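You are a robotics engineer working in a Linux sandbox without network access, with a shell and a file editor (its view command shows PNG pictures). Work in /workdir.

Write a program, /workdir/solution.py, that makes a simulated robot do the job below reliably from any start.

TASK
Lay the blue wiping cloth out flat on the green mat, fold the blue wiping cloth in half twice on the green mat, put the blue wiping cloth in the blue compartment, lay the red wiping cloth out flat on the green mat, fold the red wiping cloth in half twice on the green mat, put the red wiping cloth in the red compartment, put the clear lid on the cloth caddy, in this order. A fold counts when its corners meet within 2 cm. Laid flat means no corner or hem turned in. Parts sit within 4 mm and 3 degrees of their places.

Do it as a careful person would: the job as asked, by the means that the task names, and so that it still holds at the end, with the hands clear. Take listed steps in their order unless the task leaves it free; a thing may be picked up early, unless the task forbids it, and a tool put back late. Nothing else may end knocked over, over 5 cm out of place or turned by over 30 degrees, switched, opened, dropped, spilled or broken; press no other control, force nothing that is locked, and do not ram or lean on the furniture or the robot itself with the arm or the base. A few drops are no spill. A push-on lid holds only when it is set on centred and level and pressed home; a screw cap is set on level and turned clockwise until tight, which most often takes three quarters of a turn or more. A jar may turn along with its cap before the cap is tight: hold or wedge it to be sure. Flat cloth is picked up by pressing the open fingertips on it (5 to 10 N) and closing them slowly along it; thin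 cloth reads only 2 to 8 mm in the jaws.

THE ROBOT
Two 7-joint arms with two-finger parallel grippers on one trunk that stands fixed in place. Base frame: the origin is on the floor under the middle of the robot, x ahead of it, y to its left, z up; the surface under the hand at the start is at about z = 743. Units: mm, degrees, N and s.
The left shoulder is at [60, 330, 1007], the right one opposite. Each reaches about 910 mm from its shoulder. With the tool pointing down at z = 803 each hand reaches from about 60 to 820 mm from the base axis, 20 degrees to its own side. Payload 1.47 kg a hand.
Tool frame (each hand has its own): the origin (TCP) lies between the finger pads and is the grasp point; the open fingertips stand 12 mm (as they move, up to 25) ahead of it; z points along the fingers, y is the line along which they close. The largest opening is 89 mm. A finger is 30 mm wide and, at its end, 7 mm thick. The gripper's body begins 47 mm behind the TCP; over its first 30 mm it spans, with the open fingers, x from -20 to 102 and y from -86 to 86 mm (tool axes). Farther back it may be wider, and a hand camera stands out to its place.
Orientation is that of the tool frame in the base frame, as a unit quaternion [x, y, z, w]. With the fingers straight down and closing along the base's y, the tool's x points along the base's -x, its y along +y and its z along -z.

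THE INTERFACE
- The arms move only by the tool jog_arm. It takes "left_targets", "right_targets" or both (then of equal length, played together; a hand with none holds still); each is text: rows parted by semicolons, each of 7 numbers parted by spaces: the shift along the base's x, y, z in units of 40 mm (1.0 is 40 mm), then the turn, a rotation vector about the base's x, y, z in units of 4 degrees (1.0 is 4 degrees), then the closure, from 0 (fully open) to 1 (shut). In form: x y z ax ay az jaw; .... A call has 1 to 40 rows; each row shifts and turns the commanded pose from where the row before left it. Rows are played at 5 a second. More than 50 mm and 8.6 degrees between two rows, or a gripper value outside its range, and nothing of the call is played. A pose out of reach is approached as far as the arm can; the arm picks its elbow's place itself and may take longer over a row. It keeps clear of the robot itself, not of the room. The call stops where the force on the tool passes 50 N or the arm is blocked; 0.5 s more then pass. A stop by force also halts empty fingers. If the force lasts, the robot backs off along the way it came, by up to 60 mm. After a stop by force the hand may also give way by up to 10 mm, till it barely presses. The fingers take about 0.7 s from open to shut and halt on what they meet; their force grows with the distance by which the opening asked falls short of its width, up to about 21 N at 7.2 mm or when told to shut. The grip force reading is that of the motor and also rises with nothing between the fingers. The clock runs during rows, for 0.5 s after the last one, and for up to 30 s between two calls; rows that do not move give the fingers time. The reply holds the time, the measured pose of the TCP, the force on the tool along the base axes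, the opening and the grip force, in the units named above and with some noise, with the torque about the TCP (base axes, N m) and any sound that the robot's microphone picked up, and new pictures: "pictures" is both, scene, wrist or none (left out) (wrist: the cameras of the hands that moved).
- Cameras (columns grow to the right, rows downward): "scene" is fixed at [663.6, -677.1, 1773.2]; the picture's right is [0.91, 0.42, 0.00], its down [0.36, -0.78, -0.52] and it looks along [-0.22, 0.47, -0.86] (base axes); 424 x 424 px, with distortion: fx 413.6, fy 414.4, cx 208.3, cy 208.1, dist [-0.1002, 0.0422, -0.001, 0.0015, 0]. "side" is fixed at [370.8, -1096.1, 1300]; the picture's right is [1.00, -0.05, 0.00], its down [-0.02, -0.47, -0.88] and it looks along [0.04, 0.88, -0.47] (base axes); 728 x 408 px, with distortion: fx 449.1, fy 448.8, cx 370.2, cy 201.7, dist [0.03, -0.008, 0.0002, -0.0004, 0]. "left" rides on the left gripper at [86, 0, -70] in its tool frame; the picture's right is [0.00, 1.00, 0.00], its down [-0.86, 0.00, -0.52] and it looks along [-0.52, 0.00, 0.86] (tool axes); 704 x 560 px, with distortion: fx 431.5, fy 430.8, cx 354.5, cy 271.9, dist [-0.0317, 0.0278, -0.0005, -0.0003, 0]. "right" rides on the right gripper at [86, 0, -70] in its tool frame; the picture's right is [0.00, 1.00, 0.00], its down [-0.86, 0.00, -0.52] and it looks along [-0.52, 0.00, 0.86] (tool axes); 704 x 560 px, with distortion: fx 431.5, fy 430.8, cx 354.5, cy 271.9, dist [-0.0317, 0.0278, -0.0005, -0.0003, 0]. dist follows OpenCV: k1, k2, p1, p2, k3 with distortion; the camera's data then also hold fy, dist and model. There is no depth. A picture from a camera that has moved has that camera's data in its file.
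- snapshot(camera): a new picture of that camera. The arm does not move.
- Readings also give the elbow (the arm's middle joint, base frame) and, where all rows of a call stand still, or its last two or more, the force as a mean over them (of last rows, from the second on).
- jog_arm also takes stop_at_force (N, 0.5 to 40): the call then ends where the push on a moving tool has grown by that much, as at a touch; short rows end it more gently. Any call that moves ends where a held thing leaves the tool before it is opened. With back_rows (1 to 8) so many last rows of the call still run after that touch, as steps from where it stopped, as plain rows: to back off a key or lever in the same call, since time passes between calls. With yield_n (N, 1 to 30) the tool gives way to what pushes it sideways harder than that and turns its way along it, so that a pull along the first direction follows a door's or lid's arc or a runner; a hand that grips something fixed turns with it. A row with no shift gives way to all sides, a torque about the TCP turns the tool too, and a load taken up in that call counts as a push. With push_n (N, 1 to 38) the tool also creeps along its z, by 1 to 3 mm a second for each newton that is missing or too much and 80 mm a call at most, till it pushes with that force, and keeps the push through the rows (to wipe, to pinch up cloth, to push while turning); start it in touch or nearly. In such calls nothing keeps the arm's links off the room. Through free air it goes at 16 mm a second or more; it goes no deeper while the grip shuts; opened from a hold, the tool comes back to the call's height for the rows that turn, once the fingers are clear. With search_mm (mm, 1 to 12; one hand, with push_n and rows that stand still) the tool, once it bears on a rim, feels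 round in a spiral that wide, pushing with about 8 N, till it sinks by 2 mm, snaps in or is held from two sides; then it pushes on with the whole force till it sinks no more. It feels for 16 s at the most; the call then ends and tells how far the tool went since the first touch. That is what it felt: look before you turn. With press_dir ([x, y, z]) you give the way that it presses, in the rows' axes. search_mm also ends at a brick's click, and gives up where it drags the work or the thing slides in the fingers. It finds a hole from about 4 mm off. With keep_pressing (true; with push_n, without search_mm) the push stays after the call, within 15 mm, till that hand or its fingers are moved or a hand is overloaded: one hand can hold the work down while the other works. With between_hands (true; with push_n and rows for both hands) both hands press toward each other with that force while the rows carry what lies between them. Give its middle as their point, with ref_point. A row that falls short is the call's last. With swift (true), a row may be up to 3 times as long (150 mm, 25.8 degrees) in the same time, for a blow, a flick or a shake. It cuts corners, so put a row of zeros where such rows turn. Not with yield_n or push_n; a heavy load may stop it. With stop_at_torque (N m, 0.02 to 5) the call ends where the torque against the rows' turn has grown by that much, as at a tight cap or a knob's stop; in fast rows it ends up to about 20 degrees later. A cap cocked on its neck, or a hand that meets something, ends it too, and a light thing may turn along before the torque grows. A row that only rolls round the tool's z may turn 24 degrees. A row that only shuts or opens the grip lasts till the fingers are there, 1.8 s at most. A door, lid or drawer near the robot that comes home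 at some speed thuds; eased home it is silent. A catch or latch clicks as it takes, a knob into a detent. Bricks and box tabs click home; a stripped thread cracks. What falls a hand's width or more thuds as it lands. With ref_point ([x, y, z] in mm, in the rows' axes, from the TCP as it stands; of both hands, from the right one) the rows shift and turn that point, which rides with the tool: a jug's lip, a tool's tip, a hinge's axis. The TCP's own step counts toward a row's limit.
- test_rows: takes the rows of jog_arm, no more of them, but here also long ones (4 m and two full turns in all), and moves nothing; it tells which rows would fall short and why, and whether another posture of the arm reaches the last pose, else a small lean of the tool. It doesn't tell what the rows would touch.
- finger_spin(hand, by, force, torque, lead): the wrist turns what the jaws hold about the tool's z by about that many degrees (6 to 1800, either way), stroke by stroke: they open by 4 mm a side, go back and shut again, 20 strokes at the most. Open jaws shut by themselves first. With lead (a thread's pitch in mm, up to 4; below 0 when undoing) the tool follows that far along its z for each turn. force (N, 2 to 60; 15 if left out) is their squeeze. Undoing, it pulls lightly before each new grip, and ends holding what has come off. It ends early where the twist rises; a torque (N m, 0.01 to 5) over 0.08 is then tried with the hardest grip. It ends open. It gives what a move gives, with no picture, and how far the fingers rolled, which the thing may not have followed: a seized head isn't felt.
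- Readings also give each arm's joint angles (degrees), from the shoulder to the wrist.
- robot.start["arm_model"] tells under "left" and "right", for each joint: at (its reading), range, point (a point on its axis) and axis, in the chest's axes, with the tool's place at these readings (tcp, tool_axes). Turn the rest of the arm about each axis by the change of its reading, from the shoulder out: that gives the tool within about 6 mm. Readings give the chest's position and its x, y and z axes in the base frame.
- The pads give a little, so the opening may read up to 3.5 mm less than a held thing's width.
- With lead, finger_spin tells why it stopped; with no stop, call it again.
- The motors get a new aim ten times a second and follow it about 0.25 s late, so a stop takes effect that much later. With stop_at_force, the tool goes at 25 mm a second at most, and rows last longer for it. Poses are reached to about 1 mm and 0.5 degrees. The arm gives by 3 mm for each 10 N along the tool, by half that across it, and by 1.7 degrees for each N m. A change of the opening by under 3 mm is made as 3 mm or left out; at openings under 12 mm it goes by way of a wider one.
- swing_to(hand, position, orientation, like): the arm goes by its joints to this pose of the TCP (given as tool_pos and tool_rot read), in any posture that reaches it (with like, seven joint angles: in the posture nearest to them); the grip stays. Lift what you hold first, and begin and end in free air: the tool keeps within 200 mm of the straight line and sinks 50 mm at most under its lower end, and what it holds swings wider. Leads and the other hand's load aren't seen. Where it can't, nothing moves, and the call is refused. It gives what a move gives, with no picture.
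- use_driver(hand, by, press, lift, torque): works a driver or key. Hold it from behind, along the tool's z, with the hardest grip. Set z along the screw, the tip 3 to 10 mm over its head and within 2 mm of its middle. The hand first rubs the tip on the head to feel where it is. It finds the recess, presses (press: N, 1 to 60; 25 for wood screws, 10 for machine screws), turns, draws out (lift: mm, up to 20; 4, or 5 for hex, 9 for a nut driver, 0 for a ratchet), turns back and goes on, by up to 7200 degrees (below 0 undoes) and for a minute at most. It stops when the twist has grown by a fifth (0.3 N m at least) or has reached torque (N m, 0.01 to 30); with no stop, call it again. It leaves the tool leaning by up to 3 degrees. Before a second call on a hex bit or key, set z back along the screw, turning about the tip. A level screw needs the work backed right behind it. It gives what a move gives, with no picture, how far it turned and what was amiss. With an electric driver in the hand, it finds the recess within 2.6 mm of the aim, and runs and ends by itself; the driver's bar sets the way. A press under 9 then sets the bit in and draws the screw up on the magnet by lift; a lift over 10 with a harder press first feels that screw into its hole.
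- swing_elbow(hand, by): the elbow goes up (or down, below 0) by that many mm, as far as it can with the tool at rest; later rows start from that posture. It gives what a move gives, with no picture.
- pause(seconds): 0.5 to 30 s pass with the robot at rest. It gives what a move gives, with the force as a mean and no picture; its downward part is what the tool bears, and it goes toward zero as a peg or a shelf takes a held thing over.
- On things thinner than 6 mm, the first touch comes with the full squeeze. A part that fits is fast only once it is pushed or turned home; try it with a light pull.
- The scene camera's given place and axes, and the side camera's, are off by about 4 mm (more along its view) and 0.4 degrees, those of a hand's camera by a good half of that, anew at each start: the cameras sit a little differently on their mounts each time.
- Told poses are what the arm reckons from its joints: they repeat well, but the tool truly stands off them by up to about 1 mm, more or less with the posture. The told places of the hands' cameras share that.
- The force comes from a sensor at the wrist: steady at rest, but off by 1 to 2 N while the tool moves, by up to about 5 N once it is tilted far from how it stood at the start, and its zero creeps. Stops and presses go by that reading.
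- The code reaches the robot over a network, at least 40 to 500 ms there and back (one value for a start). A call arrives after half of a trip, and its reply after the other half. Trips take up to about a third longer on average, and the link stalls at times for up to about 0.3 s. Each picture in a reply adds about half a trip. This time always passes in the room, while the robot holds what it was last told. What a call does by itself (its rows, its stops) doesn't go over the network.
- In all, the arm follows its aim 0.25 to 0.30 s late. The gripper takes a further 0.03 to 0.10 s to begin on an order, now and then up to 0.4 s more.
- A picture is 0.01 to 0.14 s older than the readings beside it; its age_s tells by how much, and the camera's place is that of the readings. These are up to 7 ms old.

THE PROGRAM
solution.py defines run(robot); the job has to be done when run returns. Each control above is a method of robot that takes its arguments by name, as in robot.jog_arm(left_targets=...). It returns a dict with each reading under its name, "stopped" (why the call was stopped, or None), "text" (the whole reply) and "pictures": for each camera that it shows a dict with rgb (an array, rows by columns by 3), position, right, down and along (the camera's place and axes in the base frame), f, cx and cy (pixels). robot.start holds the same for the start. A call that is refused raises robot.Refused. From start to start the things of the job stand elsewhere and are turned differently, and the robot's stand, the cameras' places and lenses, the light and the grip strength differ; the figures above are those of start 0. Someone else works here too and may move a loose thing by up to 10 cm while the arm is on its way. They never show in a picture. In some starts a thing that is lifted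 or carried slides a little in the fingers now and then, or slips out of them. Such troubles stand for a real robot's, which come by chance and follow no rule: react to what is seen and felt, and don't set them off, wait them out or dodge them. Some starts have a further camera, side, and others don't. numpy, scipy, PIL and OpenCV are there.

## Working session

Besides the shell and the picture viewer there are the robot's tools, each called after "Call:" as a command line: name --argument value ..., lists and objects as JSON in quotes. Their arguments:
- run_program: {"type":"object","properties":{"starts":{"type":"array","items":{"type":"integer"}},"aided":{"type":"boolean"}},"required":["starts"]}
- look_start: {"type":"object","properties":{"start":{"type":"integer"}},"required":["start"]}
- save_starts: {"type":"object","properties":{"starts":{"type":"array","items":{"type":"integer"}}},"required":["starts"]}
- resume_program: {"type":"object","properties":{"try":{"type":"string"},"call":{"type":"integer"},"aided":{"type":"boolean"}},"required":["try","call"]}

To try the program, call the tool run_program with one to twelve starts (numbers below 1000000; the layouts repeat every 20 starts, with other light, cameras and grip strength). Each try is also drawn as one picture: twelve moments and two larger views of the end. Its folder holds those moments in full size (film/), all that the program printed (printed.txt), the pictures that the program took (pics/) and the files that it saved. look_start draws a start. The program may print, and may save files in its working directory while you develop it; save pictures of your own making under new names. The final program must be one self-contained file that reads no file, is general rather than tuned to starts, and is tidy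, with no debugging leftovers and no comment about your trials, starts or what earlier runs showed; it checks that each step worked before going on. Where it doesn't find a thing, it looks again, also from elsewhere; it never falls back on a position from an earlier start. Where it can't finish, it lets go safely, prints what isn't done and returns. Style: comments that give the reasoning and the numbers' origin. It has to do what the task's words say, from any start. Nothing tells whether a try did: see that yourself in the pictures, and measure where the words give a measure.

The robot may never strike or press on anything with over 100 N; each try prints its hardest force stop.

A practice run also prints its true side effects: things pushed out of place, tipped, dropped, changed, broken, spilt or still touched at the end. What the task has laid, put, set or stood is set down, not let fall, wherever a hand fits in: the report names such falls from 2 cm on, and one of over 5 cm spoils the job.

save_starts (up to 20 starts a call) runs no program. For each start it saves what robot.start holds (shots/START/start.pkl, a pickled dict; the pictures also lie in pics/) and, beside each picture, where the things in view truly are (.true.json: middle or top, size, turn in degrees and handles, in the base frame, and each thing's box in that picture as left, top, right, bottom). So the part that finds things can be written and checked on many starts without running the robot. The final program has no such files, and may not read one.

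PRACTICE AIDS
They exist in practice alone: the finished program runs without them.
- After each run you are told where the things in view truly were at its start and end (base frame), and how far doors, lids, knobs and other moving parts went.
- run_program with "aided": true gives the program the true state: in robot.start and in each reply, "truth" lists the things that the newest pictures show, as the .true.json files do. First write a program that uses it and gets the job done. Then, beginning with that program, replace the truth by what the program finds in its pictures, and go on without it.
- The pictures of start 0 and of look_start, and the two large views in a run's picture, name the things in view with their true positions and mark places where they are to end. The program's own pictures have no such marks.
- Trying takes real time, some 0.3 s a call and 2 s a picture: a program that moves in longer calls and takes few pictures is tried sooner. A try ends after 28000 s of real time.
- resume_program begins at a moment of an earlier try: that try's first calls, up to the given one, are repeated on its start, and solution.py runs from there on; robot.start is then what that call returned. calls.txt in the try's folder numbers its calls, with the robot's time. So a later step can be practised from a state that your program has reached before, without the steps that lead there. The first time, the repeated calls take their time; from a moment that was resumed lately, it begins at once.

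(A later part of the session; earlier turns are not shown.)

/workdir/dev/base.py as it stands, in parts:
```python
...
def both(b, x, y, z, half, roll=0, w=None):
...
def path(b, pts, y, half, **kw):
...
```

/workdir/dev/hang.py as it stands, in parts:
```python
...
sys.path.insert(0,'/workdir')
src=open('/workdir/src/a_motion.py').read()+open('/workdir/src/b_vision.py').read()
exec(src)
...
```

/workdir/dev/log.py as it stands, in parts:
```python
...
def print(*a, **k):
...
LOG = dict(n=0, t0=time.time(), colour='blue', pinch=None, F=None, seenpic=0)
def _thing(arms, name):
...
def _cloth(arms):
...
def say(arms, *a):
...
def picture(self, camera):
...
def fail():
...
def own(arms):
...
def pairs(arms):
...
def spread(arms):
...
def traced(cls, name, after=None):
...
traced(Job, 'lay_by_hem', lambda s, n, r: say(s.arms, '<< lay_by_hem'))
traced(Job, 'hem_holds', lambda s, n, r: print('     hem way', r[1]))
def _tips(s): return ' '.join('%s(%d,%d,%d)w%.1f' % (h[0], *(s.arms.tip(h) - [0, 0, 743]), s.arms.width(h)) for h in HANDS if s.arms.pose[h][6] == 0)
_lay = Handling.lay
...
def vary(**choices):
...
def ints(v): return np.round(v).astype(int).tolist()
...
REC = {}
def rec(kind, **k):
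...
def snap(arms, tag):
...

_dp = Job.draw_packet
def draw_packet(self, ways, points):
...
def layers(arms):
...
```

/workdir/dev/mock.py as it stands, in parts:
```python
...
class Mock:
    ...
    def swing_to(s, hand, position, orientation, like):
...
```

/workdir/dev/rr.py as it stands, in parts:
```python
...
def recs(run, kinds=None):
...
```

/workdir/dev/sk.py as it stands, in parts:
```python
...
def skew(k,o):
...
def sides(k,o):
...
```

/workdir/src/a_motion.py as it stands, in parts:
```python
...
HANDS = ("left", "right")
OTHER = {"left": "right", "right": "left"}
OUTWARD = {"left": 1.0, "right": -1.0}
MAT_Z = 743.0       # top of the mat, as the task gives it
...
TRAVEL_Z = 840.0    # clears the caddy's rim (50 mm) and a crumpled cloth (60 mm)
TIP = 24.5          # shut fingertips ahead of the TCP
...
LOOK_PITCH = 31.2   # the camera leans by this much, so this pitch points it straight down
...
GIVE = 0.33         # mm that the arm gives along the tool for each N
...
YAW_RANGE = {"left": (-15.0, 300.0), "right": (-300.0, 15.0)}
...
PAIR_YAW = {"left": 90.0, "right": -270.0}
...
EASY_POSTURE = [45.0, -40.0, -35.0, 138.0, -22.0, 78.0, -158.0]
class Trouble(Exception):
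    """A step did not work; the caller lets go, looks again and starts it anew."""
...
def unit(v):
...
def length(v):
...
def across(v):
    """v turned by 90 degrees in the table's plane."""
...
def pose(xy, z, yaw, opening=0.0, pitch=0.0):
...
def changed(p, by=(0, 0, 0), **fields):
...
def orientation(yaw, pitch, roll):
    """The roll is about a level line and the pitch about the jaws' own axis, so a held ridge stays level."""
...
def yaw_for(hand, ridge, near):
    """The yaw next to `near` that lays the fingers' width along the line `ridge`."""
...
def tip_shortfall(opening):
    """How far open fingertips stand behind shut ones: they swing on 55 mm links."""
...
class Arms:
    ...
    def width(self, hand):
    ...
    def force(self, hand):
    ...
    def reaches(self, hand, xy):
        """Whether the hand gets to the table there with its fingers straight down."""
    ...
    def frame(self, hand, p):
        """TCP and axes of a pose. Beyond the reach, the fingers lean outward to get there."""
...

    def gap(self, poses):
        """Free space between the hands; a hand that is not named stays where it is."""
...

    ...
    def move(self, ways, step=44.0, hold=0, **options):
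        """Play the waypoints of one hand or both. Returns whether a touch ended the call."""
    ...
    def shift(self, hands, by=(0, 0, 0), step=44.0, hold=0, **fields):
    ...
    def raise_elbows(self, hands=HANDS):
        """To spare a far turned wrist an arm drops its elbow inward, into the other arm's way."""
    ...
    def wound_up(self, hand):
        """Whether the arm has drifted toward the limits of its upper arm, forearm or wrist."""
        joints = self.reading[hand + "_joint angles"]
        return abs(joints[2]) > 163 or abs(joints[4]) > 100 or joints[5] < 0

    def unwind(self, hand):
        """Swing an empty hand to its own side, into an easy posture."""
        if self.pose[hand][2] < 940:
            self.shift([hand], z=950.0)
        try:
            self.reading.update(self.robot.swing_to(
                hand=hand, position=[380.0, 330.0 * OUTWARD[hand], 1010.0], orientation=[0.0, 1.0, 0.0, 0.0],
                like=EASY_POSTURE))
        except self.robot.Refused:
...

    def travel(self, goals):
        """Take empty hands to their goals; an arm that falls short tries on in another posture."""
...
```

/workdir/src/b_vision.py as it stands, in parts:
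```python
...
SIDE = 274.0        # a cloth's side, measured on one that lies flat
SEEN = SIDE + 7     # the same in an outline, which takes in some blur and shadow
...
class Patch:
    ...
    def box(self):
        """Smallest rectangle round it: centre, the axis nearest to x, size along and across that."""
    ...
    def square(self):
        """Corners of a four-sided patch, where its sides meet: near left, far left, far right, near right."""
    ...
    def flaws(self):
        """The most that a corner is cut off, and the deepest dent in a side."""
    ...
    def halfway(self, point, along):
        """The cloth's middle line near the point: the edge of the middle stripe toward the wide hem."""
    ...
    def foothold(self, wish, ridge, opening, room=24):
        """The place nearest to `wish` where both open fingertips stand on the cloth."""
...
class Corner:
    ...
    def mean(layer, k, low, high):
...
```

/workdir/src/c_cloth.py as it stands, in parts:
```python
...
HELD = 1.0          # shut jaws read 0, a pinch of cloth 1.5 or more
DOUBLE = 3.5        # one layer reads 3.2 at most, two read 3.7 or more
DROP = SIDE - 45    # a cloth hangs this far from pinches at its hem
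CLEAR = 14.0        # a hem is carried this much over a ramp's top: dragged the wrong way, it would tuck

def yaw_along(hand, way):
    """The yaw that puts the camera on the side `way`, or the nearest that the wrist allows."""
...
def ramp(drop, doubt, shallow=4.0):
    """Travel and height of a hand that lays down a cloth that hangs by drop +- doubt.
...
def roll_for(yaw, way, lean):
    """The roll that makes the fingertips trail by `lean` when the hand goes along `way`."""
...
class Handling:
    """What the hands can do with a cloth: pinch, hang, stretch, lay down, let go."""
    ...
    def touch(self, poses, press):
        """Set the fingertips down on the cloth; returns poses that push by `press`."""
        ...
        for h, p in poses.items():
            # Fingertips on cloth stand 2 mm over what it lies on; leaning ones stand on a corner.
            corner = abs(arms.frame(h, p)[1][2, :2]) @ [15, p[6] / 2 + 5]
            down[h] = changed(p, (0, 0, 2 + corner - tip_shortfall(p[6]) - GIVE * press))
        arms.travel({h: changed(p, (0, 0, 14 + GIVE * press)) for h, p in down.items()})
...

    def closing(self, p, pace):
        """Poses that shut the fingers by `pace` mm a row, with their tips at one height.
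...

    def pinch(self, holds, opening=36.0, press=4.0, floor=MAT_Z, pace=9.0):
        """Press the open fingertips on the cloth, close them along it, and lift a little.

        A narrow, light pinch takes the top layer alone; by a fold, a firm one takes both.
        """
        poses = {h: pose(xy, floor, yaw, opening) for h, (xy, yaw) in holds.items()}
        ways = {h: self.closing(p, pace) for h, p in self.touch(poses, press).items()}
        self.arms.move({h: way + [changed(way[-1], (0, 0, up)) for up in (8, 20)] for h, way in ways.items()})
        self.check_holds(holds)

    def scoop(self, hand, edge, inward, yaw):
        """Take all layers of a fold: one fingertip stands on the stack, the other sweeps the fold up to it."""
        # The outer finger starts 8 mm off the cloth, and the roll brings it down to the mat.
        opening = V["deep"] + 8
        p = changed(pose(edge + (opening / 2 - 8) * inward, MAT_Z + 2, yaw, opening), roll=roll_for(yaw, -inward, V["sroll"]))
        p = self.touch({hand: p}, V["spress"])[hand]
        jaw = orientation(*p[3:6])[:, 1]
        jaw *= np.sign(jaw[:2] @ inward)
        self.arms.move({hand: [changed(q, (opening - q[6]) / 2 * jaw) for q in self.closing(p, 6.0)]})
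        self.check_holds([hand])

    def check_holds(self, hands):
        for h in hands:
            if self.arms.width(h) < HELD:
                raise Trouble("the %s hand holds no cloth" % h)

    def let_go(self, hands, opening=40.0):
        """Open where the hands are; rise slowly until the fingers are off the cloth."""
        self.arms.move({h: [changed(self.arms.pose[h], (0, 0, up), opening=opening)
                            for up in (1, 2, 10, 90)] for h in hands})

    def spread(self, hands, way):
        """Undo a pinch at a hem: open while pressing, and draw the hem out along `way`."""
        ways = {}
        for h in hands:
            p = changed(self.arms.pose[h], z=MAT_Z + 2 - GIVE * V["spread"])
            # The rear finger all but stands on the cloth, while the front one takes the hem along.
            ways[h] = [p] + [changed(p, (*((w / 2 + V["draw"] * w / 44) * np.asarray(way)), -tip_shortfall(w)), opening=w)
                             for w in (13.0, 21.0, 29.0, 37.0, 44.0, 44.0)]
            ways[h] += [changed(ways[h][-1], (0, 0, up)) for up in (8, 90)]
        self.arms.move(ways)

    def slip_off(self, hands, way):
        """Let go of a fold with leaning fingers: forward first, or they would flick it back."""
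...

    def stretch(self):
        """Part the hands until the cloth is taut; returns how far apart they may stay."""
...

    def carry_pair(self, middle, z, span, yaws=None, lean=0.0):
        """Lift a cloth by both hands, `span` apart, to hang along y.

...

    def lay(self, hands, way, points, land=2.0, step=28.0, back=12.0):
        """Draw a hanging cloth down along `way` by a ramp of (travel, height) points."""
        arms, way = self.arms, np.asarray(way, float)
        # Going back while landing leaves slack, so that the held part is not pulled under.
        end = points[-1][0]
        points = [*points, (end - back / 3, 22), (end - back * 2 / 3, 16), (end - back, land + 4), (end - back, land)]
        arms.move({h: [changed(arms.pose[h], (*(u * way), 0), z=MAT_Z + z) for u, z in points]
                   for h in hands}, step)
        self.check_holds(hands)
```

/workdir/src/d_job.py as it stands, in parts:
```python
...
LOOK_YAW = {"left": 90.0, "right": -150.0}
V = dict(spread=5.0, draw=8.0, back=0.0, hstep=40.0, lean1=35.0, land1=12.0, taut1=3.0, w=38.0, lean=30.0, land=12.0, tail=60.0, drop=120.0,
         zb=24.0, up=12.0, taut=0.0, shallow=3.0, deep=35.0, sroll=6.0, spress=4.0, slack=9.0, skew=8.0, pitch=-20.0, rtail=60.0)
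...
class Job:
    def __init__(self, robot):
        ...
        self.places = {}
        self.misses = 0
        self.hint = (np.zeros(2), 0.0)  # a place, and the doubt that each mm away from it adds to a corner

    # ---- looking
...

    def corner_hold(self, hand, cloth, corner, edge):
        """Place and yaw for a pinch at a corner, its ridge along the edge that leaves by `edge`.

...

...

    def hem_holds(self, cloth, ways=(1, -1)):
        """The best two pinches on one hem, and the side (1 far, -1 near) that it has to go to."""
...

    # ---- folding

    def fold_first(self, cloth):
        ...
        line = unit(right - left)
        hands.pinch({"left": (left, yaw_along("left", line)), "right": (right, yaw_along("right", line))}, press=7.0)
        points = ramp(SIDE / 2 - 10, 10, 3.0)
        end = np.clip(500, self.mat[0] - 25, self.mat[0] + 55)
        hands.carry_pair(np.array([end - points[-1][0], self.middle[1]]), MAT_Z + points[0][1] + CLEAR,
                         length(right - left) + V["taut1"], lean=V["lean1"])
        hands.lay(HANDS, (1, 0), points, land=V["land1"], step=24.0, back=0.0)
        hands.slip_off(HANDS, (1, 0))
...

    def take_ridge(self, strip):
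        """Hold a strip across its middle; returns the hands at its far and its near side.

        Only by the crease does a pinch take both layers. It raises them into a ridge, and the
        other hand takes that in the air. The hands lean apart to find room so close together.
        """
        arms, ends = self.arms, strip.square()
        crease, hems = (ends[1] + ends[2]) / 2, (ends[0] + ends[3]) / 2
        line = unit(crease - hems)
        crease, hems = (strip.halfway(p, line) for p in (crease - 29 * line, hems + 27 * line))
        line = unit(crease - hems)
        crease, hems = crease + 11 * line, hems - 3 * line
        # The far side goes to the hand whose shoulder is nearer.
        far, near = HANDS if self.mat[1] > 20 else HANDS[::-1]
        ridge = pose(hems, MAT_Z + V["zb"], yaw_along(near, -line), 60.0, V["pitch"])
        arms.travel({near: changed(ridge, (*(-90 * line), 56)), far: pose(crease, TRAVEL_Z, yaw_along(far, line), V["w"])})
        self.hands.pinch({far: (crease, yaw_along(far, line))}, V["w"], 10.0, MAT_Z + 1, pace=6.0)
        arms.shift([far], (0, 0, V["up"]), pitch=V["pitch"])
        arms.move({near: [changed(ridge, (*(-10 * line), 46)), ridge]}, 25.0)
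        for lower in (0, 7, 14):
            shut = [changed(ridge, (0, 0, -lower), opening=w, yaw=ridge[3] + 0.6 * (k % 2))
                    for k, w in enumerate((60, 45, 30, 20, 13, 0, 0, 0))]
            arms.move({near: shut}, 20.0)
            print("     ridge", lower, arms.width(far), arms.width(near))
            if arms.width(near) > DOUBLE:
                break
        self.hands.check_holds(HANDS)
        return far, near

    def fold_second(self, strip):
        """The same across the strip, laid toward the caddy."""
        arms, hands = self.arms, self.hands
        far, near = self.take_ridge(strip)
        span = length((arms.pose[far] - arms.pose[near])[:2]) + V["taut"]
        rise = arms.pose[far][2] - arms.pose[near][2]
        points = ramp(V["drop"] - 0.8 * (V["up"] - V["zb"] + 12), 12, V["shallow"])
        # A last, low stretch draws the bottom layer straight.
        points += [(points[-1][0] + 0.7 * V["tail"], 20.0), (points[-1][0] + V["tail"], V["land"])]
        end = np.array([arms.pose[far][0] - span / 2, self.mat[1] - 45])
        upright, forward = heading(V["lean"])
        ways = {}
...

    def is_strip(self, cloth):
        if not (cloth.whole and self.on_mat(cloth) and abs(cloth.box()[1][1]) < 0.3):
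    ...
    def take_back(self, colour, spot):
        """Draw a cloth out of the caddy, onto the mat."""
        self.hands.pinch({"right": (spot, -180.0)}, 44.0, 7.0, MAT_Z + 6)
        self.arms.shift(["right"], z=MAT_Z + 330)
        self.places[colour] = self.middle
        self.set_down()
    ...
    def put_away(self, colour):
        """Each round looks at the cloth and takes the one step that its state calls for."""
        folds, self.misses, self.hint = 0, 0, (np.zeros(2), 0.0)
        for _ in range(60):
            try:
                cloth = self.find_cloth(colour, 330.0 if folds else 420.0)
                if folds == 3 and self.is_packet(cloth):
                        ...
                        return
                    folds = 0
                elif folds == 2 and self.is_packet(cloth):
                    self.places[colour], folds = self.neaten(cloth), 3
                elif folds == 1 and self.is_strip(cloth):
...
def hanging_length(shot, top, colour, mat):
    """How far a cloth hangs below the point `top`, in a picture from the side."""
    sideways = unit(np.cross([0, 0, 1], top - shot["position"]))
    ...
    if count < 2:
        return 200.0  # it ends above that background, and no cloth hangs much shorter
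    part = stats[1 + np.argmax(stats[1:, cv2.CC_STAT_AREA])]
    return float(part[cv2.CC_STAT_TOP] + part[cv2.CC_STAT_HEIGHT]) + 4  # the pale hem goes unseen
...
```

```bash
cd /workdir; python3 - <<'E'
import sys,numpy as np
sys.path.insert(0,'dev'); from rr import *
for r in recs('053',['f2']):
    k=np.array(r['hang']['k']); t=r['hang']['tips']; near=min(t.values(),key=lambda v:v[0]); far=max(t.values(),key=lambda v:v[0])
    print(r['s'],'drop',np.sort(near[2]-k[:,2]).round(),'x',(k[:,0]-near[0]).round(),'rise %.0f'%(far[2]-near[2]),near[3],far[3])
E
cp -r src src_053
python3 - <<'E'
import re
def sub(f,a,b,n=1):
    s=open(f).read(); assert s.count(a)>=1,(f,a); assert n!=1 or s.count(a)==1,(f,a,s.count(a)); open(f,'w').write(s.replace(a,b))
A='/workdir/src/a_motion.py'; C='/workdir/src/c_cloth.py'; D='/workdir/src/d_job.py'
sub(A,'''        """Whether the arm has drifted toward the limits of its upper arm, forearm or wrist."""''','''        """Whether the arm has drifted toward the limits of its shoulder, upper arm, forearm or wrist."""''')
sub(A,"return abs(joints[2]) > 163 or","return abs(joints[0]) > 152 or abs(joints[2]) > 163 or")
sub(A,'''        """Swing an empty hand to its own side, into an easy posture."""
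        if self.pose[hand][2] < 940:
            self.shift([hand], z=950.0)
        try:
            self.reading.update(self.robot.swing_to(
                hand=hand, position=[380.0, 330.0 * OUTWARD[hand], 1010.0], orientation=[0.0, 1.0, 0.0, 0.0],
                like=EASY_POSTURE))''','''        """Swing a hand to its own side, into an easy posture, and no lower than it is."""
        if self.pose[hand][2] < 940:
            self.shift([hand], z=950.0)
        place = [380.0, 330.0 * OUTWARD[hand], max(1010.0, float(self.pose[hand][2]) + TIP)]
        try:
            self.reading.update(self.robot.swing_to(
                hand=hand, position=place, orientation=[0.0, 1.0, 0.0, 0.0], like=EASY_POSTURE))''')
sub(A,'''    def gap(self, poses):''','''    def dip(self, hand, p):
        """How far the lowest corner of leaning fingertips (30 by 5 mm) lies under their middle."""
        return float(abs(self.frame(hand, p)[1][2, :2]) @ [15, p[6] / 2 + 5])

    def gap(self, poses):''')

sub(C,'''DOUBLE = 3.5        # one layer reads 3.2 at most, two read 3.7 or more
DROP = SIDE - 45    # a cloth hangs this far from pinches at its hem
''','''DOUBLE = 3.5        # one layer reads 3.2 at most, two mostly read 3.6 or more
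JAMMED = 8.5        # more than four layers read: the cloth stands crosswise between the jaws
''')
sub(C,'''            # Fingertips on cloth stand 2 mm over what it lies on; leaning ones stand on a corner.
            corner = abs(arms.frame(h, p)[1][2, :2]) @ [15, p[6] / 2 + 5]
            down[h] = changed(p, (0, 0, 2 + corner - tip_shortfall(p[6]) - GIVE * press))''','''            # Fingertips on cloth stand 2 mm over what it lies on.
            down[h] = changed(p, (0, 0, 2 + arms.dip(h, p) - tip_shortfall(p[6]) - GIVE * press))''')
s=open(C).read()
a=s.index('    def pinch(self'); b=s.index('    def check_holds')
s=s[:a]+'''    def pinch(self, holds, opening=36.0, press=4.0, floor=MAT_Z, pace=9.0):
        """Press the open fingertips on the cloth, close them along it, and lift a little.

        A narrow, light pinch takes the top layer alone; by a fold, a firm one takes both.
        """
        poses = {h: pose(xy, floor, yaw, opening) for h, (xy, yaw) in holds.items()}
        ways = {h: self.closing(p, pace) for h, p in self.touch(poses, press).items()}
        self.arms.move({h: way + [changed(way[-1], (0, 0, up)) for up in (8, 20)] for h, way in ways.items()})

    def pinch_top(self, holds, inward, press, floor):
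        """Pinch the top layer alone: after a miss or a double pinch a hand tries farther `inward`."""
        for tries_left in (2, 1, 0):
            self.pinch(holds, press=press, floor=floor)
            widths = {h: self.arms.width(h) for h in holds if not HELD <= self.arms.width(h) < DOUBLE}
            if not widths or not tries_left:
                break
            self.let_go(widths, 10.0)
            holds = {h: (holds[h][0] + inward[h], holds[h][1]) for h in widths}
            press = 8.0 if min(widths.values()) < HELD else 2.5
        self.check_holds(inward)

    def scoop(self, hand, edge, inward, yaw):
        """Take all layers of a fold: one fingertip stands on the stack, the other sweeps the fold up to it."""
        arms, deep, opening = self.arms, V["deep"], V["deep"] + V["off"]
        anchor, side = edge + deep * inward, roll_for(yaw, -inward, 1.0)
        # Level fingers feel the stack with the inner tip; rolled ones feel the mat with the outer tip.
        heights = []
        for roll, floor in ((0.0, MAT_Z + 3.5), (12.0, MAT_Z - 1.5)):
            p = changed(pose(anchor - opening / 2 * inward, floor, yaw, opening), roll=side * roll)
            self.touch({hand: p}, 4.0)
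            heights.append(arms.tip(hand)[2] + tip_shortfall(opening) - arms.dip(hand, p))
        stack = np.clip(heights[0] - heights[1], 3.0, 8.0)
        way = []
        for k, w in enumerate([opening, opening, *np.linspace(opening, 13, 7)[1:], 0, 0, 0]):
            # The roll grows as the jaws close, which keeps the sweeping tip down on the mat.
            roll = side * np.degrees(np.arcsin((stack + V["bite"]) / (max(w, 20.0) + 5)))
            axes = orientation(yaw, 0.0, roll)
            jaw = axes[:, 1] * np.sign(axes[:2, 1] @ inward)
            tip = [*anchor, heights[1] + stack - GIVE * V["spress"]] - w / 2 * jaw + tip_shortfall(w) * axes[:, 2]
            way.append(changed(pose(tip, tip[2], yaw + 0.6 * (k % 2), w), roll=roll))
        arms.move({hand: way})
        print("     scoop", np.round(np.array(heights) - MAT_Z, 1), arms.width(hand), arms.force(hand))

    def stroke(self, hand, xy, yaw, opening, by, press):
        """Draw the fingertips a little way over a stack: its top goes with them, its bottom stays."""
        p = self.touch({hand: pose(xy, MAT_Z + 3.5, yaw, opening)}, press)[hand]
        end = changed(p, (*by, 0))
        self.arms.move({hand: [end, end, changed(end, (0, 0, 8))]}, 4.0)
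        self.arms.shift([hand], (0, 0, 60))

'''+s[b:]
open(C,'w').write(s)
sub(C,'''    def let_go(self, hands, opening=40.0):
        """Open where the hands are; rise slowly until the fingers are off the cloth."""
        self.arms.move({h: [changed(self.arms.pose[h], (0, 0, up), opening=opening)
                            for up in (1, 2, 10, 90)] for h in hands})
''','''    def let_go(self, hands, rise=90.0):
        """Open where the hands are; rise slowly until the fingers are off the cloth."""
        self.arms.move({h: [changed(self.arms.pose[h], (0, 0, up), opening=40.0)
                            for up in (1, 2, 10, rise)] for h in hands})

    def smooth_out(self, hand, opening):
        """Undo a pinch where it was made: the fingertips press on the cloth as they open."""
        p = changed(self.arms.pose[hand], z=MAT_Z + 2, pitch=0.0)
        way = [changed(p, (0, 0, 8)), p] + [changed(p, (0, 0, -tip_shortfall(w)), opening=w, yaw=p[3] + 0.6 * (k % 2))
                                            for k, w in enumerate(np.linspace(13, opening, 7))]
        self.arms.move({hand: way + [changed(way[-1], (0, 0, up)) for up in (0, 8, 90)]})
''')
sub(C,'''            p = changed(self.arms.pose[h], z=MAT_Z + 2 - GIVE * V["spread"])''','''            p = self.arms.pose[h]
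            p = changed(p, z=MAT_Z + 2 + self.arms.dip(h, p) - GIVE * 5)''')
sub(C,'''(w / 2 + V["draw"] * w / 44)''','''(w / 2 + 8 * w / 44)''')
s=open(C).read()
a=s.index('    def stretch(self'); b=s.index('    def carry_pair')
s=s[:a]+'''    def stretch(self, most):
        """Part the hands until the cloth is taut, or to `most`; returns how far apart they may stay."""
        arms = self.arms
        line = (arms.pose["left"] - arms.pose["right"])[:2]
        if length(line) > most - 10:
            return length(line)
        part = (most - length(line)) / 2 * unit(line)
        taut = arms.move({h: changed(arms.pose[h], (*(OUTWARD[h] * part), 15)) for h in HANDS}, 3.7, stop_at_force=3.5)
        self.check_holds(HANDS)
        # A stop comes 0.25 s late, which is about 4 mm for each hand.
        return length((arms.pose["left"] - arms.pose["right"])[:2]) - 8 * taut

'''+s[b:]
a=s.index('    def lay(self')
s=s[:a]+'''    def lay(self, hands, way, points, land=2.0, step=28.0, back=12.0):
        """Draw a hanging cloth down along `way` by a ramp of (travel, height) points."""
        arms, way = self.arms, np.asarray(way, float)
        # Going back while landing leaves slack, so that the held part is not pulled under.
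        end = points[-1][0]
        points = [*points, (end - back / 3, 22), (end - back * 2 / 3, 16), (end - back, land + 2), (end - back, land)]
        ways = {h: [changed(arms.pose[h], (*(u * way), 0), z=MAT_Z + z) for u, z in points] for h in hands}
        arms.move({h: [changed(p, (0, 0, arms.dip(h, ways[h][-1]))) for p in ways[h]] for h in hands}, step)
        self.check_holds(hands)
'''
open(C,'w').write(s)
E
```

```text
1 drop [116. 120. 134. 138.] x [16.  8. 28. 30.] rise 17 2.8 5.2
12 drop [113. 116. 134. 137.] x [37. 25. 30. 40.] rise 17 2.4 3.6
16 drop [117. 120. 127. 127.] x [10. 14.  6.  6.] rise 5 5.2 3.9
18 drop [113. 120. 128. 129.] x [ 6. -1. -2.  3.] rise 5 4.8 4.0
19 drop [113. 121. 143. 146.] x [10. 12. 73. 34.] rise 19 2.4 3.6
19 drop [114. 123. 132. 133.] x [ 4. 14. 12. 20.] rise 6 4.1 3.6
25 drop [116. 119. 129. 130.] x [ 0. 12.  5.  5.] rise 10 4.3 5.3
7 drop [ 86. 102. 127. 130.] x [-25.  10.   1.   6.] rise 16 3.6 3.6
```

```bash
cd /workdir; python3 - <<'E'
def sub(f,a,b,n=1):
    s=open(f).read(); assert s.count(a)>=1,(f,a); assert n!=1 or s.count(a)==1,(f,a,s.count(a)); open(f,'w').write(s.replace(a,b))
def between(f,a,b,new):
    s=open(f).read(); i=s.index(a); j=s.index(b,i); open(f,'w').write(s[:i]+new+s[j:])
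D='/workdir/src/d_job.py'
between(D,'V = dict(','FAR = ','''V = dict(back=6.0, hstep=40.0, w=58.0, lean=25.0, land=8.0, tail=50.0, zb=10.0, up=8.0, taut=0.0,
         deep=42.0, off=6.0, bite=0.5, spress=5.0, sx=8.0, sy=-12.0, sopen=80.0, sforce=3.0)
''')
sub(D,'''        self.misses = 0
        self.hint = (np.zeros(2), 0.0)  # a place, and the doubt that each mm away from it adds to a corner
''','''        self.begin_cloth()

    def begin_cloth(self):
        self.hint = (np.zeros(2), 0.0)  # a place, and the doubt that each mm away from it adds to a corner
        self.tried = []                 # corners where a pinch has failed since the cloth last moved
        self.hem = (np.zeros(2), 0)     # the hem that was laid last, and how many times running
        self.misses = 0                 # lays running that have left a flap
        self.near_misses = 0            # lays that have left it open, but not quite flat
''')
between(D,'    def corner_hold(','    def hem_holds(','''    def failures_at(self, corner):
        return sum(length(corner.place - place) < 45 for place in self.tried)

    def corner_hold(self, hand, cloth, corner, edge):
        """Place and yaw for a pinch at a corner, its ridge along the edge that leaves by `edge`.

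        A pinch at the very tip would kink it, and each failure sends the next one farther in. As in
        a pair of hands, the left hand has its camera over the edge, the right one away from it.
        """
        inward = across(edge) * np.sign(across(edge) @ corner.inward)
        deeper = 16 * min(self.failures_at(corner), 2)
        spot = cloth.foothold(corner.place + (32 + deeper) * edge + (42 + deeper) * inward, edge, 36.0)
        return spot, yaw_along(hand, OUTWARD[hand] * edge)

    def next_hold(self, hand, cloth, released):
        """The best corner for this hand while the other one holds on, with its spot and yaw; or None."""
        arms, options = self.arms, []
        held = arms.pose[OTHER[hand]][:2]
        for corner in cloth.corners():
            toward = unit(held - corner.place)
            for edge in (corner.ahead, corner.behind):
                spot, yaw = self.corner_hold(hand, cloth, corner, edge)
                fresh = all(length(spot - place) > 70 for place in released)
                if fresh and arms.reaches(hand, spot) and all(
                        arms.gap({hand: pose(spot, MAT_Z + up, yaw, 36.0)}) > 8 for up in (0, 35, 70, 100)):
                    doubt = corner.doubt + FAR * length(held - corner.place) + self.failures_at(corner) / 2
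                    options.append((doubt - edge @ toward / 2 + abs(yaw - PAIR_YAW[hand]) / 180, corner, spot, yaw))
        return min(options, key=lambda o: o[0])[1:] if options else None

    def measure_drop(self, colour, spot):
        """How far the cloth hangs from the left hand, seen from the side by the right one."""
        arms, side_look = self.arms, pose(spot - [45, 250], MAT_Z + 160, -100.0, 89.0, 85.0)
        arms.move({"right": [changed(side_look, pitch=50.0), side_look]})
        for height in (375, 270):
            arms.move({"left": pose(spot, MAT_Z + height, PAIR_YAW["left"])})
            self.hands.check_holds(["left"])
            drop = hanging_length(arms.picture("right"), arms.tip("left"), colour, self.mat)
            if drop is not None:
                return drop
        return 130.0  # it ends above what can be seen from there

    def trail(self, colour, cloth):
        """Lift a heap by its best corner and draw it out long over the mat; returns how far it hung."""
        arms, hands = self.arms, self.hands
        corners = [c for c in cloth.corners() if arms.reaches("left", c.place + 50 * c.inward)]
        if not corners:
            raise Trouble("no corner of the %s cloth is within reach" % colour)
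        corner = min(corners, key=lambda c: c.doubt + self.failures_at(c) + self.hint[1] * length(c.place - self.hint[0]))
        self.make_room("left")
        edge = max((corner.ahead, corner.behind), key=lambda e: abs(e[1]))
        spot = self.corner_hold("left", cloth, corner, edge)[0]
        press = 8.0 if self.tried else 4.0
        self.tried.append(corner.place)
        hands.pinch({"left": (spot, yaw_for("left", edge, 90.0))}, press=press, floor=self.floor(spot))
        hands.check_holds(["left"])
        self.places[colour], self.tried = self.middle, []
        hang = pose(self.mat + [0, 40], MAT_Z + 375, PAIR_YAW["left"])
        arms.move({"left": [changed(arms.pose["left"], z=MAT_Z + 200), hang]})
        if arms.wound_up("left"):
            arms.unwind("left")
            arms.move({"left": hang}, hold=5)
        drop = self.measure_drop(colour, hang[:2])
        way, lane = ramp(drop, 18), self.mat + [-90, -160]
        arms.move({"left": pose(lane, MAT_Z + way[0][1] + CLEAR, PAIR_YAW["left"]),
                   "right": pose(lane - [0, 330], MAT_Z + 240, -120.0, 89.0, LOOK_PITCH)}, hold=2)
        hands.lay(["left"], (0, 1), way, land=8.0, step=34.0)
        self.hint = (arms.pose["left"][:2].copy(), FAR)
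        self.places[colour] = self.hint[0] - [0, drop / 2]
        return drop

    def lay_pair(self, way, points, span, yaws=None, **landing):
        """Lay a cloth from both hands so that it would lie in the middle of the mat."""
        # The way begins no nearer than 185 mm, where the hands would meet the arms' feet.
        start = max(self.middle[0] + (80 - points[-1][0]) * way, 185.0)
        self.tried = []
        self.hands.carry_pair(np.array([start, self.middle[1]]), MAT_Z + points[0][1] + CLEAR, span, yaws)
        self.hands.lay(HANDS, (way, 0), points, **landing)
        self.hint = (np.array([self.arms.pose["left"][0], self.middle[1]]), 0.0)

    def unfurl(self, colour, cloth):
        """Open a heap so that a hem lies free.

        Drawn out by one corner, it ends in the opposite one. Laid down from these two it is
        a triangle, whose tip is a third corner; from that and its neighbour it falls open.
        """
        arms, hands = self.arms, self.hands
        # From a corner it hangs by 255 mm or more; else the next lift goes by the tip that trails now.
        if self.trail(colour, cloth) < 248:
            return hands.let_go(["left"])
        cloth, released = self.held_cloth(colour, "right", arms.pose["left"][:2] - [0, 230]), []
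        for hand, way in (("right", 1), ("left", -1), ("right", 1)):
            if not self.take_corner(hand, colour, cloth, released):
                break
            # Pinches at the ends of an edge are up to 225 mm apart, those across the cloth about 260.
            # Across it the weave gives, and stays sheared if it is pulled much farther.
            span = hands.stretch(270.0)
            print("span %.0f" % span)
            if span < 140:
                raise Trouble("the hands hold the cloth too near together")
            crosswise = span > 235
            self.lay_pair(way, ramp(172, 24) if crosswise else ramp(218, 18), span, PAIR_YAW, land=7.0, step=34.0)
            self.places[colour] = self.middle
            if not crosswise:
                break
            free = OTHER[hand]
            released = [arms.pose[free][:2]]
            hands.let_go([free])
            arms.raise_elbows([hand])
            cloth = self.held_cloth(colour, free, self.middle + [-20 * way, 40 * OUTWARD[free]])
        hands.let_go([h for h in HANDS if arms.pose[h][6] == 0])

    def take_corner(self, hand, colour, cloth, released):
        """Pinch one layer at the best free corner; a miss or a double pinch is tried anew."""
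        arms, press = self.arms, 4.0
        for tries_left in (2, 1, 0):
            hold = self.next_hold(hand, cloth, released)
            if hold is None:
                break
            corner, spot, yaw = hold
            self.tried.append(corner.place)
            self.hands.pinch({hand: (spot, yaw)}, press=press, floor=self.floor(spot))
            if arms.width(hand) < HELD:
                press = 8.0
            elif arms.width(hand) < DOUBLE or not tries_left:
                return True
            else:
                # The pinch has raised the upper layer from the lower one, which a lighter one leaves lying.
                press = 2.5
                arms.move({hand: changed(arms.pose[hand], (*(-20 * corner.inward), -8))})
                self.hands.let_go([hand])
            cloth = self.held_cloth(colour, hand, spot + 0.2 * (spot - arms.pose[OTHER[hand]][:2]))
        return False

''')
between(D,'    def hem_holds(','    # ---- folding','''    def hem_holds(self, cloth, ways, inset):
        """The best two pinches `inset` from a hem's ends, and the side (1 far, -1 near) that it has to go to."""
        arms, options = self.arms, []
        for doubt, first, last in cloth.hems():
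            edge = unit(last - first)
            spots = [cloth.foothold(end + inset[0] * s * edge + inset[1] * across(edge), edge, 36.0, 40)
                     for end, s in ((first, 1), (last, -1))]
            # What one lay by a hem has not mended, a second one by the same hem seldom does.
            repeats = self.hem[1] * (length((first + last) / 2 - self.hem[0]) < 90)
            # The cloth has to trail on the side that it lies on now, or the held hem turns over.
            for way in ways:
                spot = dict(zip(("right", "left"), spots[::way]))
                turn = np.degrees(np.arctan2(*(way * edge)))
                if abs(turn) > 105 or not all(arms.reaches(h, spot[h]) for h in HANDS):
                    continue
                for rank, ends in enumerate(((90, -270), (90, -90), (270, -90), (270, -270))):
                    yaws = {h: end - turn for h, end in zip(HANDS, ends)}
                    if (all(YAW_RANGE[h][0] <= yaws[h] <= YAW_RANGE[h][1] for h in HANDS)
                            and arms.gap({h: pose(spot[h], MAT_Z, yaws[h], 36.0) for h in HANDS}) > 10):
                        options.append((doubt + abs(turn) / 45 + rank / 4 + 3 * repeats,
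                                        {h: (spot[h], yaws[h]) for h in HANDS}, way, repeats))
        return min(options, key=lambda o: o[0])[1:] if options else None

    def lay_by_hem(self, holds, way, repeats, inset, press):
        """Take a hem by both ends and lay the cloth down anew; the rest falls open."""
        arms, hands = self.arms, self.hands
        line = unit(holds["left"][0] - holds["right"][0])
        inward = {h: 10 * (way * across(line) - OUTWARD[h] * line) for h in HANDS}
        hands.pinch_top(holds, inward, press, min(self.floor(xy) for xy, _ in holds.values()))
        span = length((arms.pose["left"] - arms.pose["right"])[:2]) - 1
        # The pinch takes up 18 mm on its inner side.
        self.lay_pair(way, ramp(SIDE - 18 - inset[1], 14), span, step=V["hstep"], back=V["back"])
        hands.spread(HANDS, (way, 0))
        self.hem = (self.hint[0] + [45 * way, 0], repeats + 1)

    def on_mat(self, cloth):
        return bool((abs(cloth.outline - self.mat) < self.mat_size / 2 + 3).all())

    def is_open(self, cloth):
        return cloth.whole and self.on_mat(cloth) and cloth.area > OPEN and abs(cloth.box()[1][1]) < 0.3

    def is_flat(self, cloth):
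        """Nothing turned in; and so little slack or shear that the first fold will meet.

        Creases that no lay takes out shorten a side for good, so each lay that leaves it
        as it was makes the check a little milder.
        """
        if not self.is_open(cloth):
            return False
        sides, (cut, dent), mild = cloth.sides(), cloth.flaws(), self.near_misses
        return (cut < min(9 + mild, 15) and dent < min(14 + mild, 20) and sides.max() > SIDE - 10 - mild
                and np.ptp(sides) < 9 + 2 * mild and abs(cloth.skew()) < 8 + 3 * mild)

    def flatten(self, colour, cloth, folds):
        """One step toward a flat cloth: lay it by a hem, or unfurl it if none shows or that does not help."""
        # Of a failed first fold the near side is a hem; the far one only looks like one.
        # Over a second layer the pinch is light and farther in, where it takes the top one alone.
        ways, inset, press = ((-1,), (34, 44), 3.0) if folds else ((1, -1), (22, 30), 5.0)
        holds = self.hem_holds(cloth, ways, inset) if folds < 2 else None
        self.misses = self.misses + 1 if cloth.area < OPEN else 0
        self.near_misses += self.is_open(cloth)
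        if folds > 1:
            self.hint = (cloth.square()[0], 0.05)  # where a packet has its own corners
        if holds is None or self.misses > 2:
            self.misses, self.hem = 0, (np.zeros(2), 0)
            self.unfurl(colour, cloth)
        else:
            self.places[colour] = self.middle
            self.lay_by_hem(*holds, inset, press)

''')
sub(D,'''press=7.0)
        points = ramp(SIDE / 2''','''press=7.0)
        hands.check_holds(HANDS)
        points = ramp(SIDE / 2''')
sub(D,'length(right - left) + V["taut1"], lean=V["lean1"])','length(right - left) + 3, lean=35.0)')
sub(D,'land=V["land1"], step=24.0','land=9.0, step=24.0')
between(D,'    def take_ridge(','    def is_strip(','''    def take_ridge(self, strip):
        """Hold a strip across its middle; returns the hands at its far and its near side.

        Only by the crease does a pinch take both layers. It raises them into a ridge, and the
        other hand takes that just over the mat. The hands lean apart to find room so close together.
        """
        arms, hands, ends = self.arms, self.hands, strip.square()
        crease, hems = (ends[1] + ends[2]) / 2, (ends[0] + ends[3]) / 2
        line = unit(crease - hems)
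        crease, hems = (strip.halfway(p, line) for p in (crease - 29 * line, hems + 27 * line))
        line = unit(crease - hems)
        crease, hems = crease + 17 * line, hems - 3 * line
        # The far side goes to the hand whose shoulder is nearer.
        far, near = HANDS if self.mat[1] > 20 else HANDS[::-1]
        ridge = pose(hems, MAT_Z + V["zb"], yaw_along(near, -line), 60.0, -20.0)
        arms.travel({near: changed(ridge, (*(-90 * line), 66)), far: pose(crease, TRAVEL_Z, yaw_along(far, line), V["w"])})
        for opening, press in ((V["w"], 10.0), (V["w"] + 8, 16.0)):
            hands.pinch({far: (crease, yaw_along(far, line))}, opening, press, MAT_Z + 1, pace=6.0)
            if DOUBLE < arms.width(far) < JAMMED:
                break
            hands.smooth_out(far, opening)
        else:
            raise Trouble("the crease is not in the fingers")
        arms.shift([far], (0, 0, V["up"]), pitch=-20.0)
        arms.move({near: [changed(ridge, (*(-10 * line), 56)), ridge]}, 25.0)
        for z in (V["zb"], 6.5):
            shut = [changed(ridge, z=MAT_Z + z, opening=w, yaw=ridge[3] + 0.6 * (k % 2))
                    for k, w in enumerate((60, 60, 45, 30, 20, 13, 0, 0, 0))]
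            arms.move({near: shut}, 20.0)
            print("     ridge", z, arms.width(far), arms.width(near), arms.force(near))
            if arms.width(near) > DOUBLE:
                break
        hands.check_holds(HANDS)
        return far, near

    def fold_second(self, strip):
        """The same across the strip, laid toward the caddy."""
        arms, hands = self.arms, self.hands
        far, near = self.take_ridge(strip)
        span = length((arms.pose[far] - arms.pose[near])[:2]) + V["taut"]
        points = ramp(102 + arms.pose[near][2] - MAT_Z, 13, 3.0)
        # A last, low stretch draws the bottom layer straight.
        points += [(points[-1][0] + 0.7 * V["tail"], 20.0), (points[-1][0] + V["tail"], V["land"] + 4)]
        end = np.array([arms.pose[far][0] - span / 2, self.mat[1] - 45])
        ways = {}
        for h, side in ((far, 1), (near, -1)):
            yaw, z = yaw_along(h, (side, 0)), MAT_Z + points[0][1] + CLEAR
            start = pose(end + [side * span / 2, points[-1][0]], z, yaw, 0.0, -20.0)
            ways[h] = [changed(arms.pose[h], z=z), changed(start, roll=roll_for(yaw, (0, -1), V["lean"]))]
        arms.move(ways, 32.0, hold=3)
        hands.check_holds(HANDS)
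        self.draw_packet(ways, points)
        hands.slip_off(HANDS, (0, -1))
        arms.move({far: changed(arms.pose[far], (60, 0, 30)), near: changed(arms.pose[near], (-60, 0, 30))})
        return end + [0, 50]

    def draw_packet(self, ways, points):
        self.arms.move({h: [changed(way[-1], (0, -u, z - points[0][1] - CLEAR)) for u, z in points] for h, way in ways.items()}, 24.0)
        self.hands.check_holds(ways)

    def square_up(self, packet):
        """Laying leaves the bottom layer short: a stroke toward the folds brings the upper ones back to it."""
        ends = packet.square()
        along, up = unit(ends[2] - ends[3]), unit(ends[0] - ends[3])
        by = V["sx"] * along + V["sy"] * up
        spot = ends.mean(0) if V["sopen"] > 50 else ends[3] + 45 * along + 45 * up
        ridge = unit(along - up) if V["sopen"] > 50 else along
        self.hands.stroke("right", spot - by / 2, yaw_for("right", ridge, -180.0), V["sopen"], by, V["sforce"])
        return packet.centre

    def take_packet(self, packet):
        """Scoop a packet up by its last fold; returns how long it trails from the fingers."""
        ends = packet.square()
        back, line = (ends[2] + ends[3]) / 2, unit(ends[2] - ends[3])
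        self.hands.scoop("right", back, across(line), yaw_along("right", line))
        if self.arms.width("right") < DOUBLE + 0.5:
            self.hands.smooth_out("right", 30.0)
            raise Trouble("the fingers hold only a part of the packet")
        return length((ends[0] + ends[1]) / 2 - back) - V["deep"] + 5

''')
sub(D,'''        self.hands.pinch({"right": (spot, -180.0)}, 44.0, 7.0, MAT_Z + 6)
''','''        self.hands.pinch({"right": (spot, -180.0)}, 44.0, 7.0, MAT_Z + 6)
        self.hands.check_holds(["right"])
''')
sub(D,'''        folds, self.misses, self.hint = 0, 0, (np.zeros(2), 0.0)
''','''        folds = 0
        self.begin_cloth()
''')
sub(D,'330.0 if folds else 420.0','330.0 if folds > 1 else 410.0')
sub(D,'self.neaten(cloth), 3','self.square_up(cloth), 3')
sub(D,'''        return 200.0  # it ends above that background, and no cloth hangs much shorter
''','''        return None  # it ends above that background
''')
sub(D,'"""How far a cloth hangs below the point `top`, in a picture from the side."""','"""How far a cloth hangs below the point `top` in a picture from the side, or None."""')

L='/workdir/dev/log.py'
between(L,'def lay(self, hands, way, points, land=2.0','_dp = Job.draw_packet','''def lay(self, hands, way, points, **k):
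    arms = self.arms
    say(arms, '   hang', _tips(self)); snap(arms, 'hang'); REC['pinch'] = LOG['pinch']; REC['F'] = LOG['F']
    _lay(self, hands, way, points, **k); say(arms, '   laid', _tips(self)); snap(arms, 'laid')
Handling.lay = lay

''')
sub(L,"lambda s, n, r: print('     hem way', r[1]))","lambda s, n, r: print('     hem way', r and r[1:]))")
E
cat > dev/t10.py <<'E'
# batch harness: real loop, truth gates, every step recorded
LOG['arms'] = None
_fc = Job.find_cloth
def find_cloth(self, *a, **k):
    c = _fc(self, *a, **k); LOG['seenpic'] = LOG['n']
    if LOG.get('pending'):
        kind, d = LOG.pop('pending'); rec(kind, pic=LOG['n'], colour=LOG['colour'], **d)
        if kind in ('f2', 'shear'): print('R', kind, d['v'], '%.0f' % spread(self.arms), layers(self.arms) if own(self.arms) is not None else '')
        if kind == 'f1': print('R', kind, d['v'], [ints(q) for q in pairs(self.arms)])
        if kind == 'hem': print('R', kind, d['v'], 'way', d['way'], d['before']['open'], '->', d['after']['open'], 'flat' if self.is_flat(c) else '')
    return c
Job.find_cloth = find_cloth
def stepped(name, kind, **choices):
    f = getattr(Job, name)
    def g(self, *a):
        v = vary(**choices); REC.clear(); snap(self.arms, 'before'); n = LOG['seenpic']
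        r = f(self, *a); snap(self.arms, 'after')
        LOG['pending'] = kind, dict(V=dict(V), v=v, pic0=n, way=a[1] if kind == 'hem' else 0, **REC)
        return r
    setattr(Job, name, g)
stepped('lay_by_hem', 'hem', back=[0, 8])
stepped('fold_first', 'f1')
stepped('fold_second', 'f2', lean=[10, 30], zb=[9, 14], up=[0, 12], w=[50, 58])
stepped('square_up', 'shear', sopen=[80, 0], sx=[8, 12], sy=[-10, -16])
stepped('unfurl', 'unfurl')
traced(Job, 'square_up')
_strip, _packet = Job.is_strip, Job.is_packet
Job.is_strip = lambda s, c: _strip(s, c) and max(map(length, pairs(s.arms)), default=0) < 26
Job.is_packet = lambda s, c: c.whole and (abs(c.box()[2] - SEEN / 2) < 45).all() and spread(s.arms) < 70
_tp = Job.take_packet
def take_packet(self, packet):
    REC.clear(); REC['v'] = vary(deep=[36, 42], spress=[4, 7], bite=[0, 1]); snap(self.arms, 'before'); REC['pic0'] = LOG['seenpic']
    print('     take', REC['v'])
    try: return _tp(self, packet)
    except Trouble:
        LOG['scoops'] = LOG.get('scoops', 0) + 1
        if LOG['scoops'] > 4: raise Late
        raise
    finally: snap(self.arms, 'hang')
Job.take_packet = take_packet
def is_stowed(self, colour, centre, axis, before):
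    n = LOG['n']; self.look("right", centre, 330.0); snap(self.arms, 'after')
    rec('stow', V=V, picb=n, pic=LOG['n'], centre=centre, axis=axis, colour=colour, **REC)
    print('R stow', '%.0f' % spread(self.arms), layers(self.arms), ints(own(self.arms).mean(0)[:2] - centre), ints(np.array(_cloth(self.arms)['centre'][:2]) - centre))
    LOG['stows'] = LOG.get('stows', 0) + 1
    return colour == 'blue'
Job.is_stowed = is_stowed
def run(robot):
    job = Job(robot); arms = LOG['arms'] = job.arms; random.seed(os.urandom(8)); print(os.getcwd())
    LOG['cap'] = 3000
    try:
        job.find_mat(); print('mat', job.mat.round(1), _thing(arms, 'green mat')['top'], arms.camera_error)
        for c in ('blue', 'red'):
            LOG['colour'] = c; job.put_away(c)
    except Late: print('LATE')
    except Exception: fail()
    print('real %.0f' % (time.time() - LOG['t0']))
E
export DEV="dev/log.py dev/t10.py"; rm -f /tmp/dry/log.txt
python3 dev/dry.py "job.unfurl('blue',cloth)" runs/028_start0/k_04.pkl runs/028_start17/k_04.pkl
python3 dev/dry.py "job.flatten('blue',cloth,0); job.fold_first(cloth)" runs/026_start0/k_19.pkl
python3 dev/dry.py "
W=Arms.width
Arms.width=lambda s,h: 4.5 if W(s,h)<3 else W(s,h)
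job.fold_second(cloth); Arms.width=W; job.flatten('blue',cloth,1)" runs/028_start17/k_10.pkl
python3 dev/dry.py "
W=Arms.width
Arms.width=lambda s,h: 4.5 if W(s,h)<3 else W(s,h)
job.square_up(cloth);job.square_up(cloth);job.square_up(cloth); job.carry_in(cloth, job.mat+[-90,-300], np.array([1.,0])); job.hands.smooth_out('right',58.)" runs/028_start17/k_11.pkl; cut -c1-170 /tmp/dry/log.txt | tail -50
```

```text
runs/028_start0/k_04.pkl ok 29s
uns/028_start17/k_04.pkl ok 28s
runs/026_start0/k_19.pkl ok 34s
uns/028_start17/k_10.pkl ok 56s
uns/028_start17/k_11.pkl ok 53s
clock 11:02:12
  4s pic 1 right 318,390,-2 330,300,-2 330,194,1 427,345,-1 0.29
  4s >> unfurl 318,390,-2 330,300,-2 330,194,1 427,345,-1 0.29
     pinch l [320, 345] y108 w2.0 F [(3.999701229576768, 1.8)]
 23s pic 2 right 318,390,-2 330,300,-2 330,194,1 427,345,-1 0.29
 24s pic 3 right 318,390,-2 330,300,-2 330,194,1 427,345,-1 0.29
 27s    hang l(348,-115,162)w2.0 318,390,-2 330,300,-2 330,194,1 427,345,-1 0.29
 31s    laid l(348,148,8)w2.0 318,390,-2 330,300,-2 330,194,1 427,345,-1 0.29
  4s pic 4 right 373,414,-2 381,323,-2 357,247,10 505,359,-1 0.28
  4s >> unfurl 373,414,-2 381,323,-2 357,247,10 505,359,-1 0.28
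     pinch l [470, 319] y98 w2.0 F [(3.9996694963974733, 1.8)]
 23s pic 5 right 373,414,-2 381,323,-2 357,247,10 505,359,-1 0.28
 24s pic 6 right 373,414,-2 381,323,-2 357,247,10 505,359,-1 0.28
 27s    hang l(399,-64,162)w2.0 373,414,-2 381,323,-2 357,247,10 505,359,-1 0.28
 31s    laid l(399,198,8)w2.0 373,414,-2 381,323,-2 357,247,10 505,359,-1 0.28
clock 11:02:13
  4s pic 1 right 551,-98,1 545,173,1 282,167,13 289,-96,14 0.95
     hem way (1, 0)
     pinch l [524, 153] y91 w2.0 r [530, -82] y-269 w2.0 F [(4.9984891083630085, 1.8), (4.996010252210164, 1.8)]
 16s    hang l(184,157,254)w2.0 r(185,-76,254)w2.0 551,-98,1 545,173,1 282,167,13 289,-96,14 0.95
 20s    laid l(540,157,2)w2.0 r(540,-76,2)w2.0 551,-98,1 545,173,1 282,167,13 289,-96,14 0.95
 23s << lay_by_hem 551,-98,1 545,173,1 282,167,13 289,-96,14 0.95
 23s >> fold_first 551,-98,1 545,173,1 282,167,13 289,-96,14 0.95
     pinch l [416, 151] y92 w2.0 r [422, -77] y-268 w2.0 F [(6.997276987149717, 1.8), (6.996010252209034, 1.8)]
 32s    hang l(302,155,151)w2.0 r(302,-74,151)w2.0 551,-98,1 545,173,1 282,167,13 289,-96,14 0.95
 36s    laid l(493,155,11)w2.0 r(493,-74,11)w2.0 551,-98,1 545,173,1 282,167,13 289,-96,14 0.95
clock 11:02:14
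  4s pic 1 right 388,-51,6 385,-51,1 384,222,1 384,221,3 0.5
  4s >> fold_second 388,-51,6 385,-51,1 384,222,1 384,221,3 0.5
     pinch l [510, 88] y181 w4.5 F [(6.971795544279413, -1.3)]
     ridge 9 4.5 4.5 [0. 0. 0.]
 27s    hang l(510,286,137)w4.5 r(409,286,137)w4.5 388,-51,6 385,-51,1 384,222,1 384,221,3 0.5
 31s    laid l(510,50,11)w4.5 r(409,50,11)w4.5 388,-51,6 385,-51,1 384,222,1 384,221,3 0.5
     hem way (-1, 0)
     pinch l [432, 188] y90 w2.0 r [432, -17] y-270 w2.0 F [(3.0057316183818767, 1.8), (3.00454629345812, 1.8)]
 53s    hang l(743,188,239)w2.0 r(743,-14,239)w2.0 388,-51,6 385,-51,1 384,222,1 384,221,3 0.5
 57s    laid l(404,188,1)w2.0 r(405,-14,1)w2.0 388,-51,6 385,-51,1 384,222,1 384,221,3 0.5
 60s << lay_by_hem 388,-51,6 385,-51,1 384,222,1 384,221,3 0.5
clock 11:02:15
  4s pic 1 right 380,142,1 409,170,4 391,145,6 381,131,6 0.28
  4s >> square_up 380,142,1 409,170,4 391,145,6 381,131,6 0.28
 13s >> square_up 380,142,1 409,170,4 391,145,6 381,131,6 0.28
 22s >> square_up 380,142,1 409,170,4 391,145,6 381,131,6 0.28
 31s >> carry_in 380,142,1 409,170,4 391,145,6 381,131,6 0.28
     take deep=36 spress=7 bite=1
     scoop [ 2.  -3.4] 4.5 [0.         0.         7.46144455]
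```

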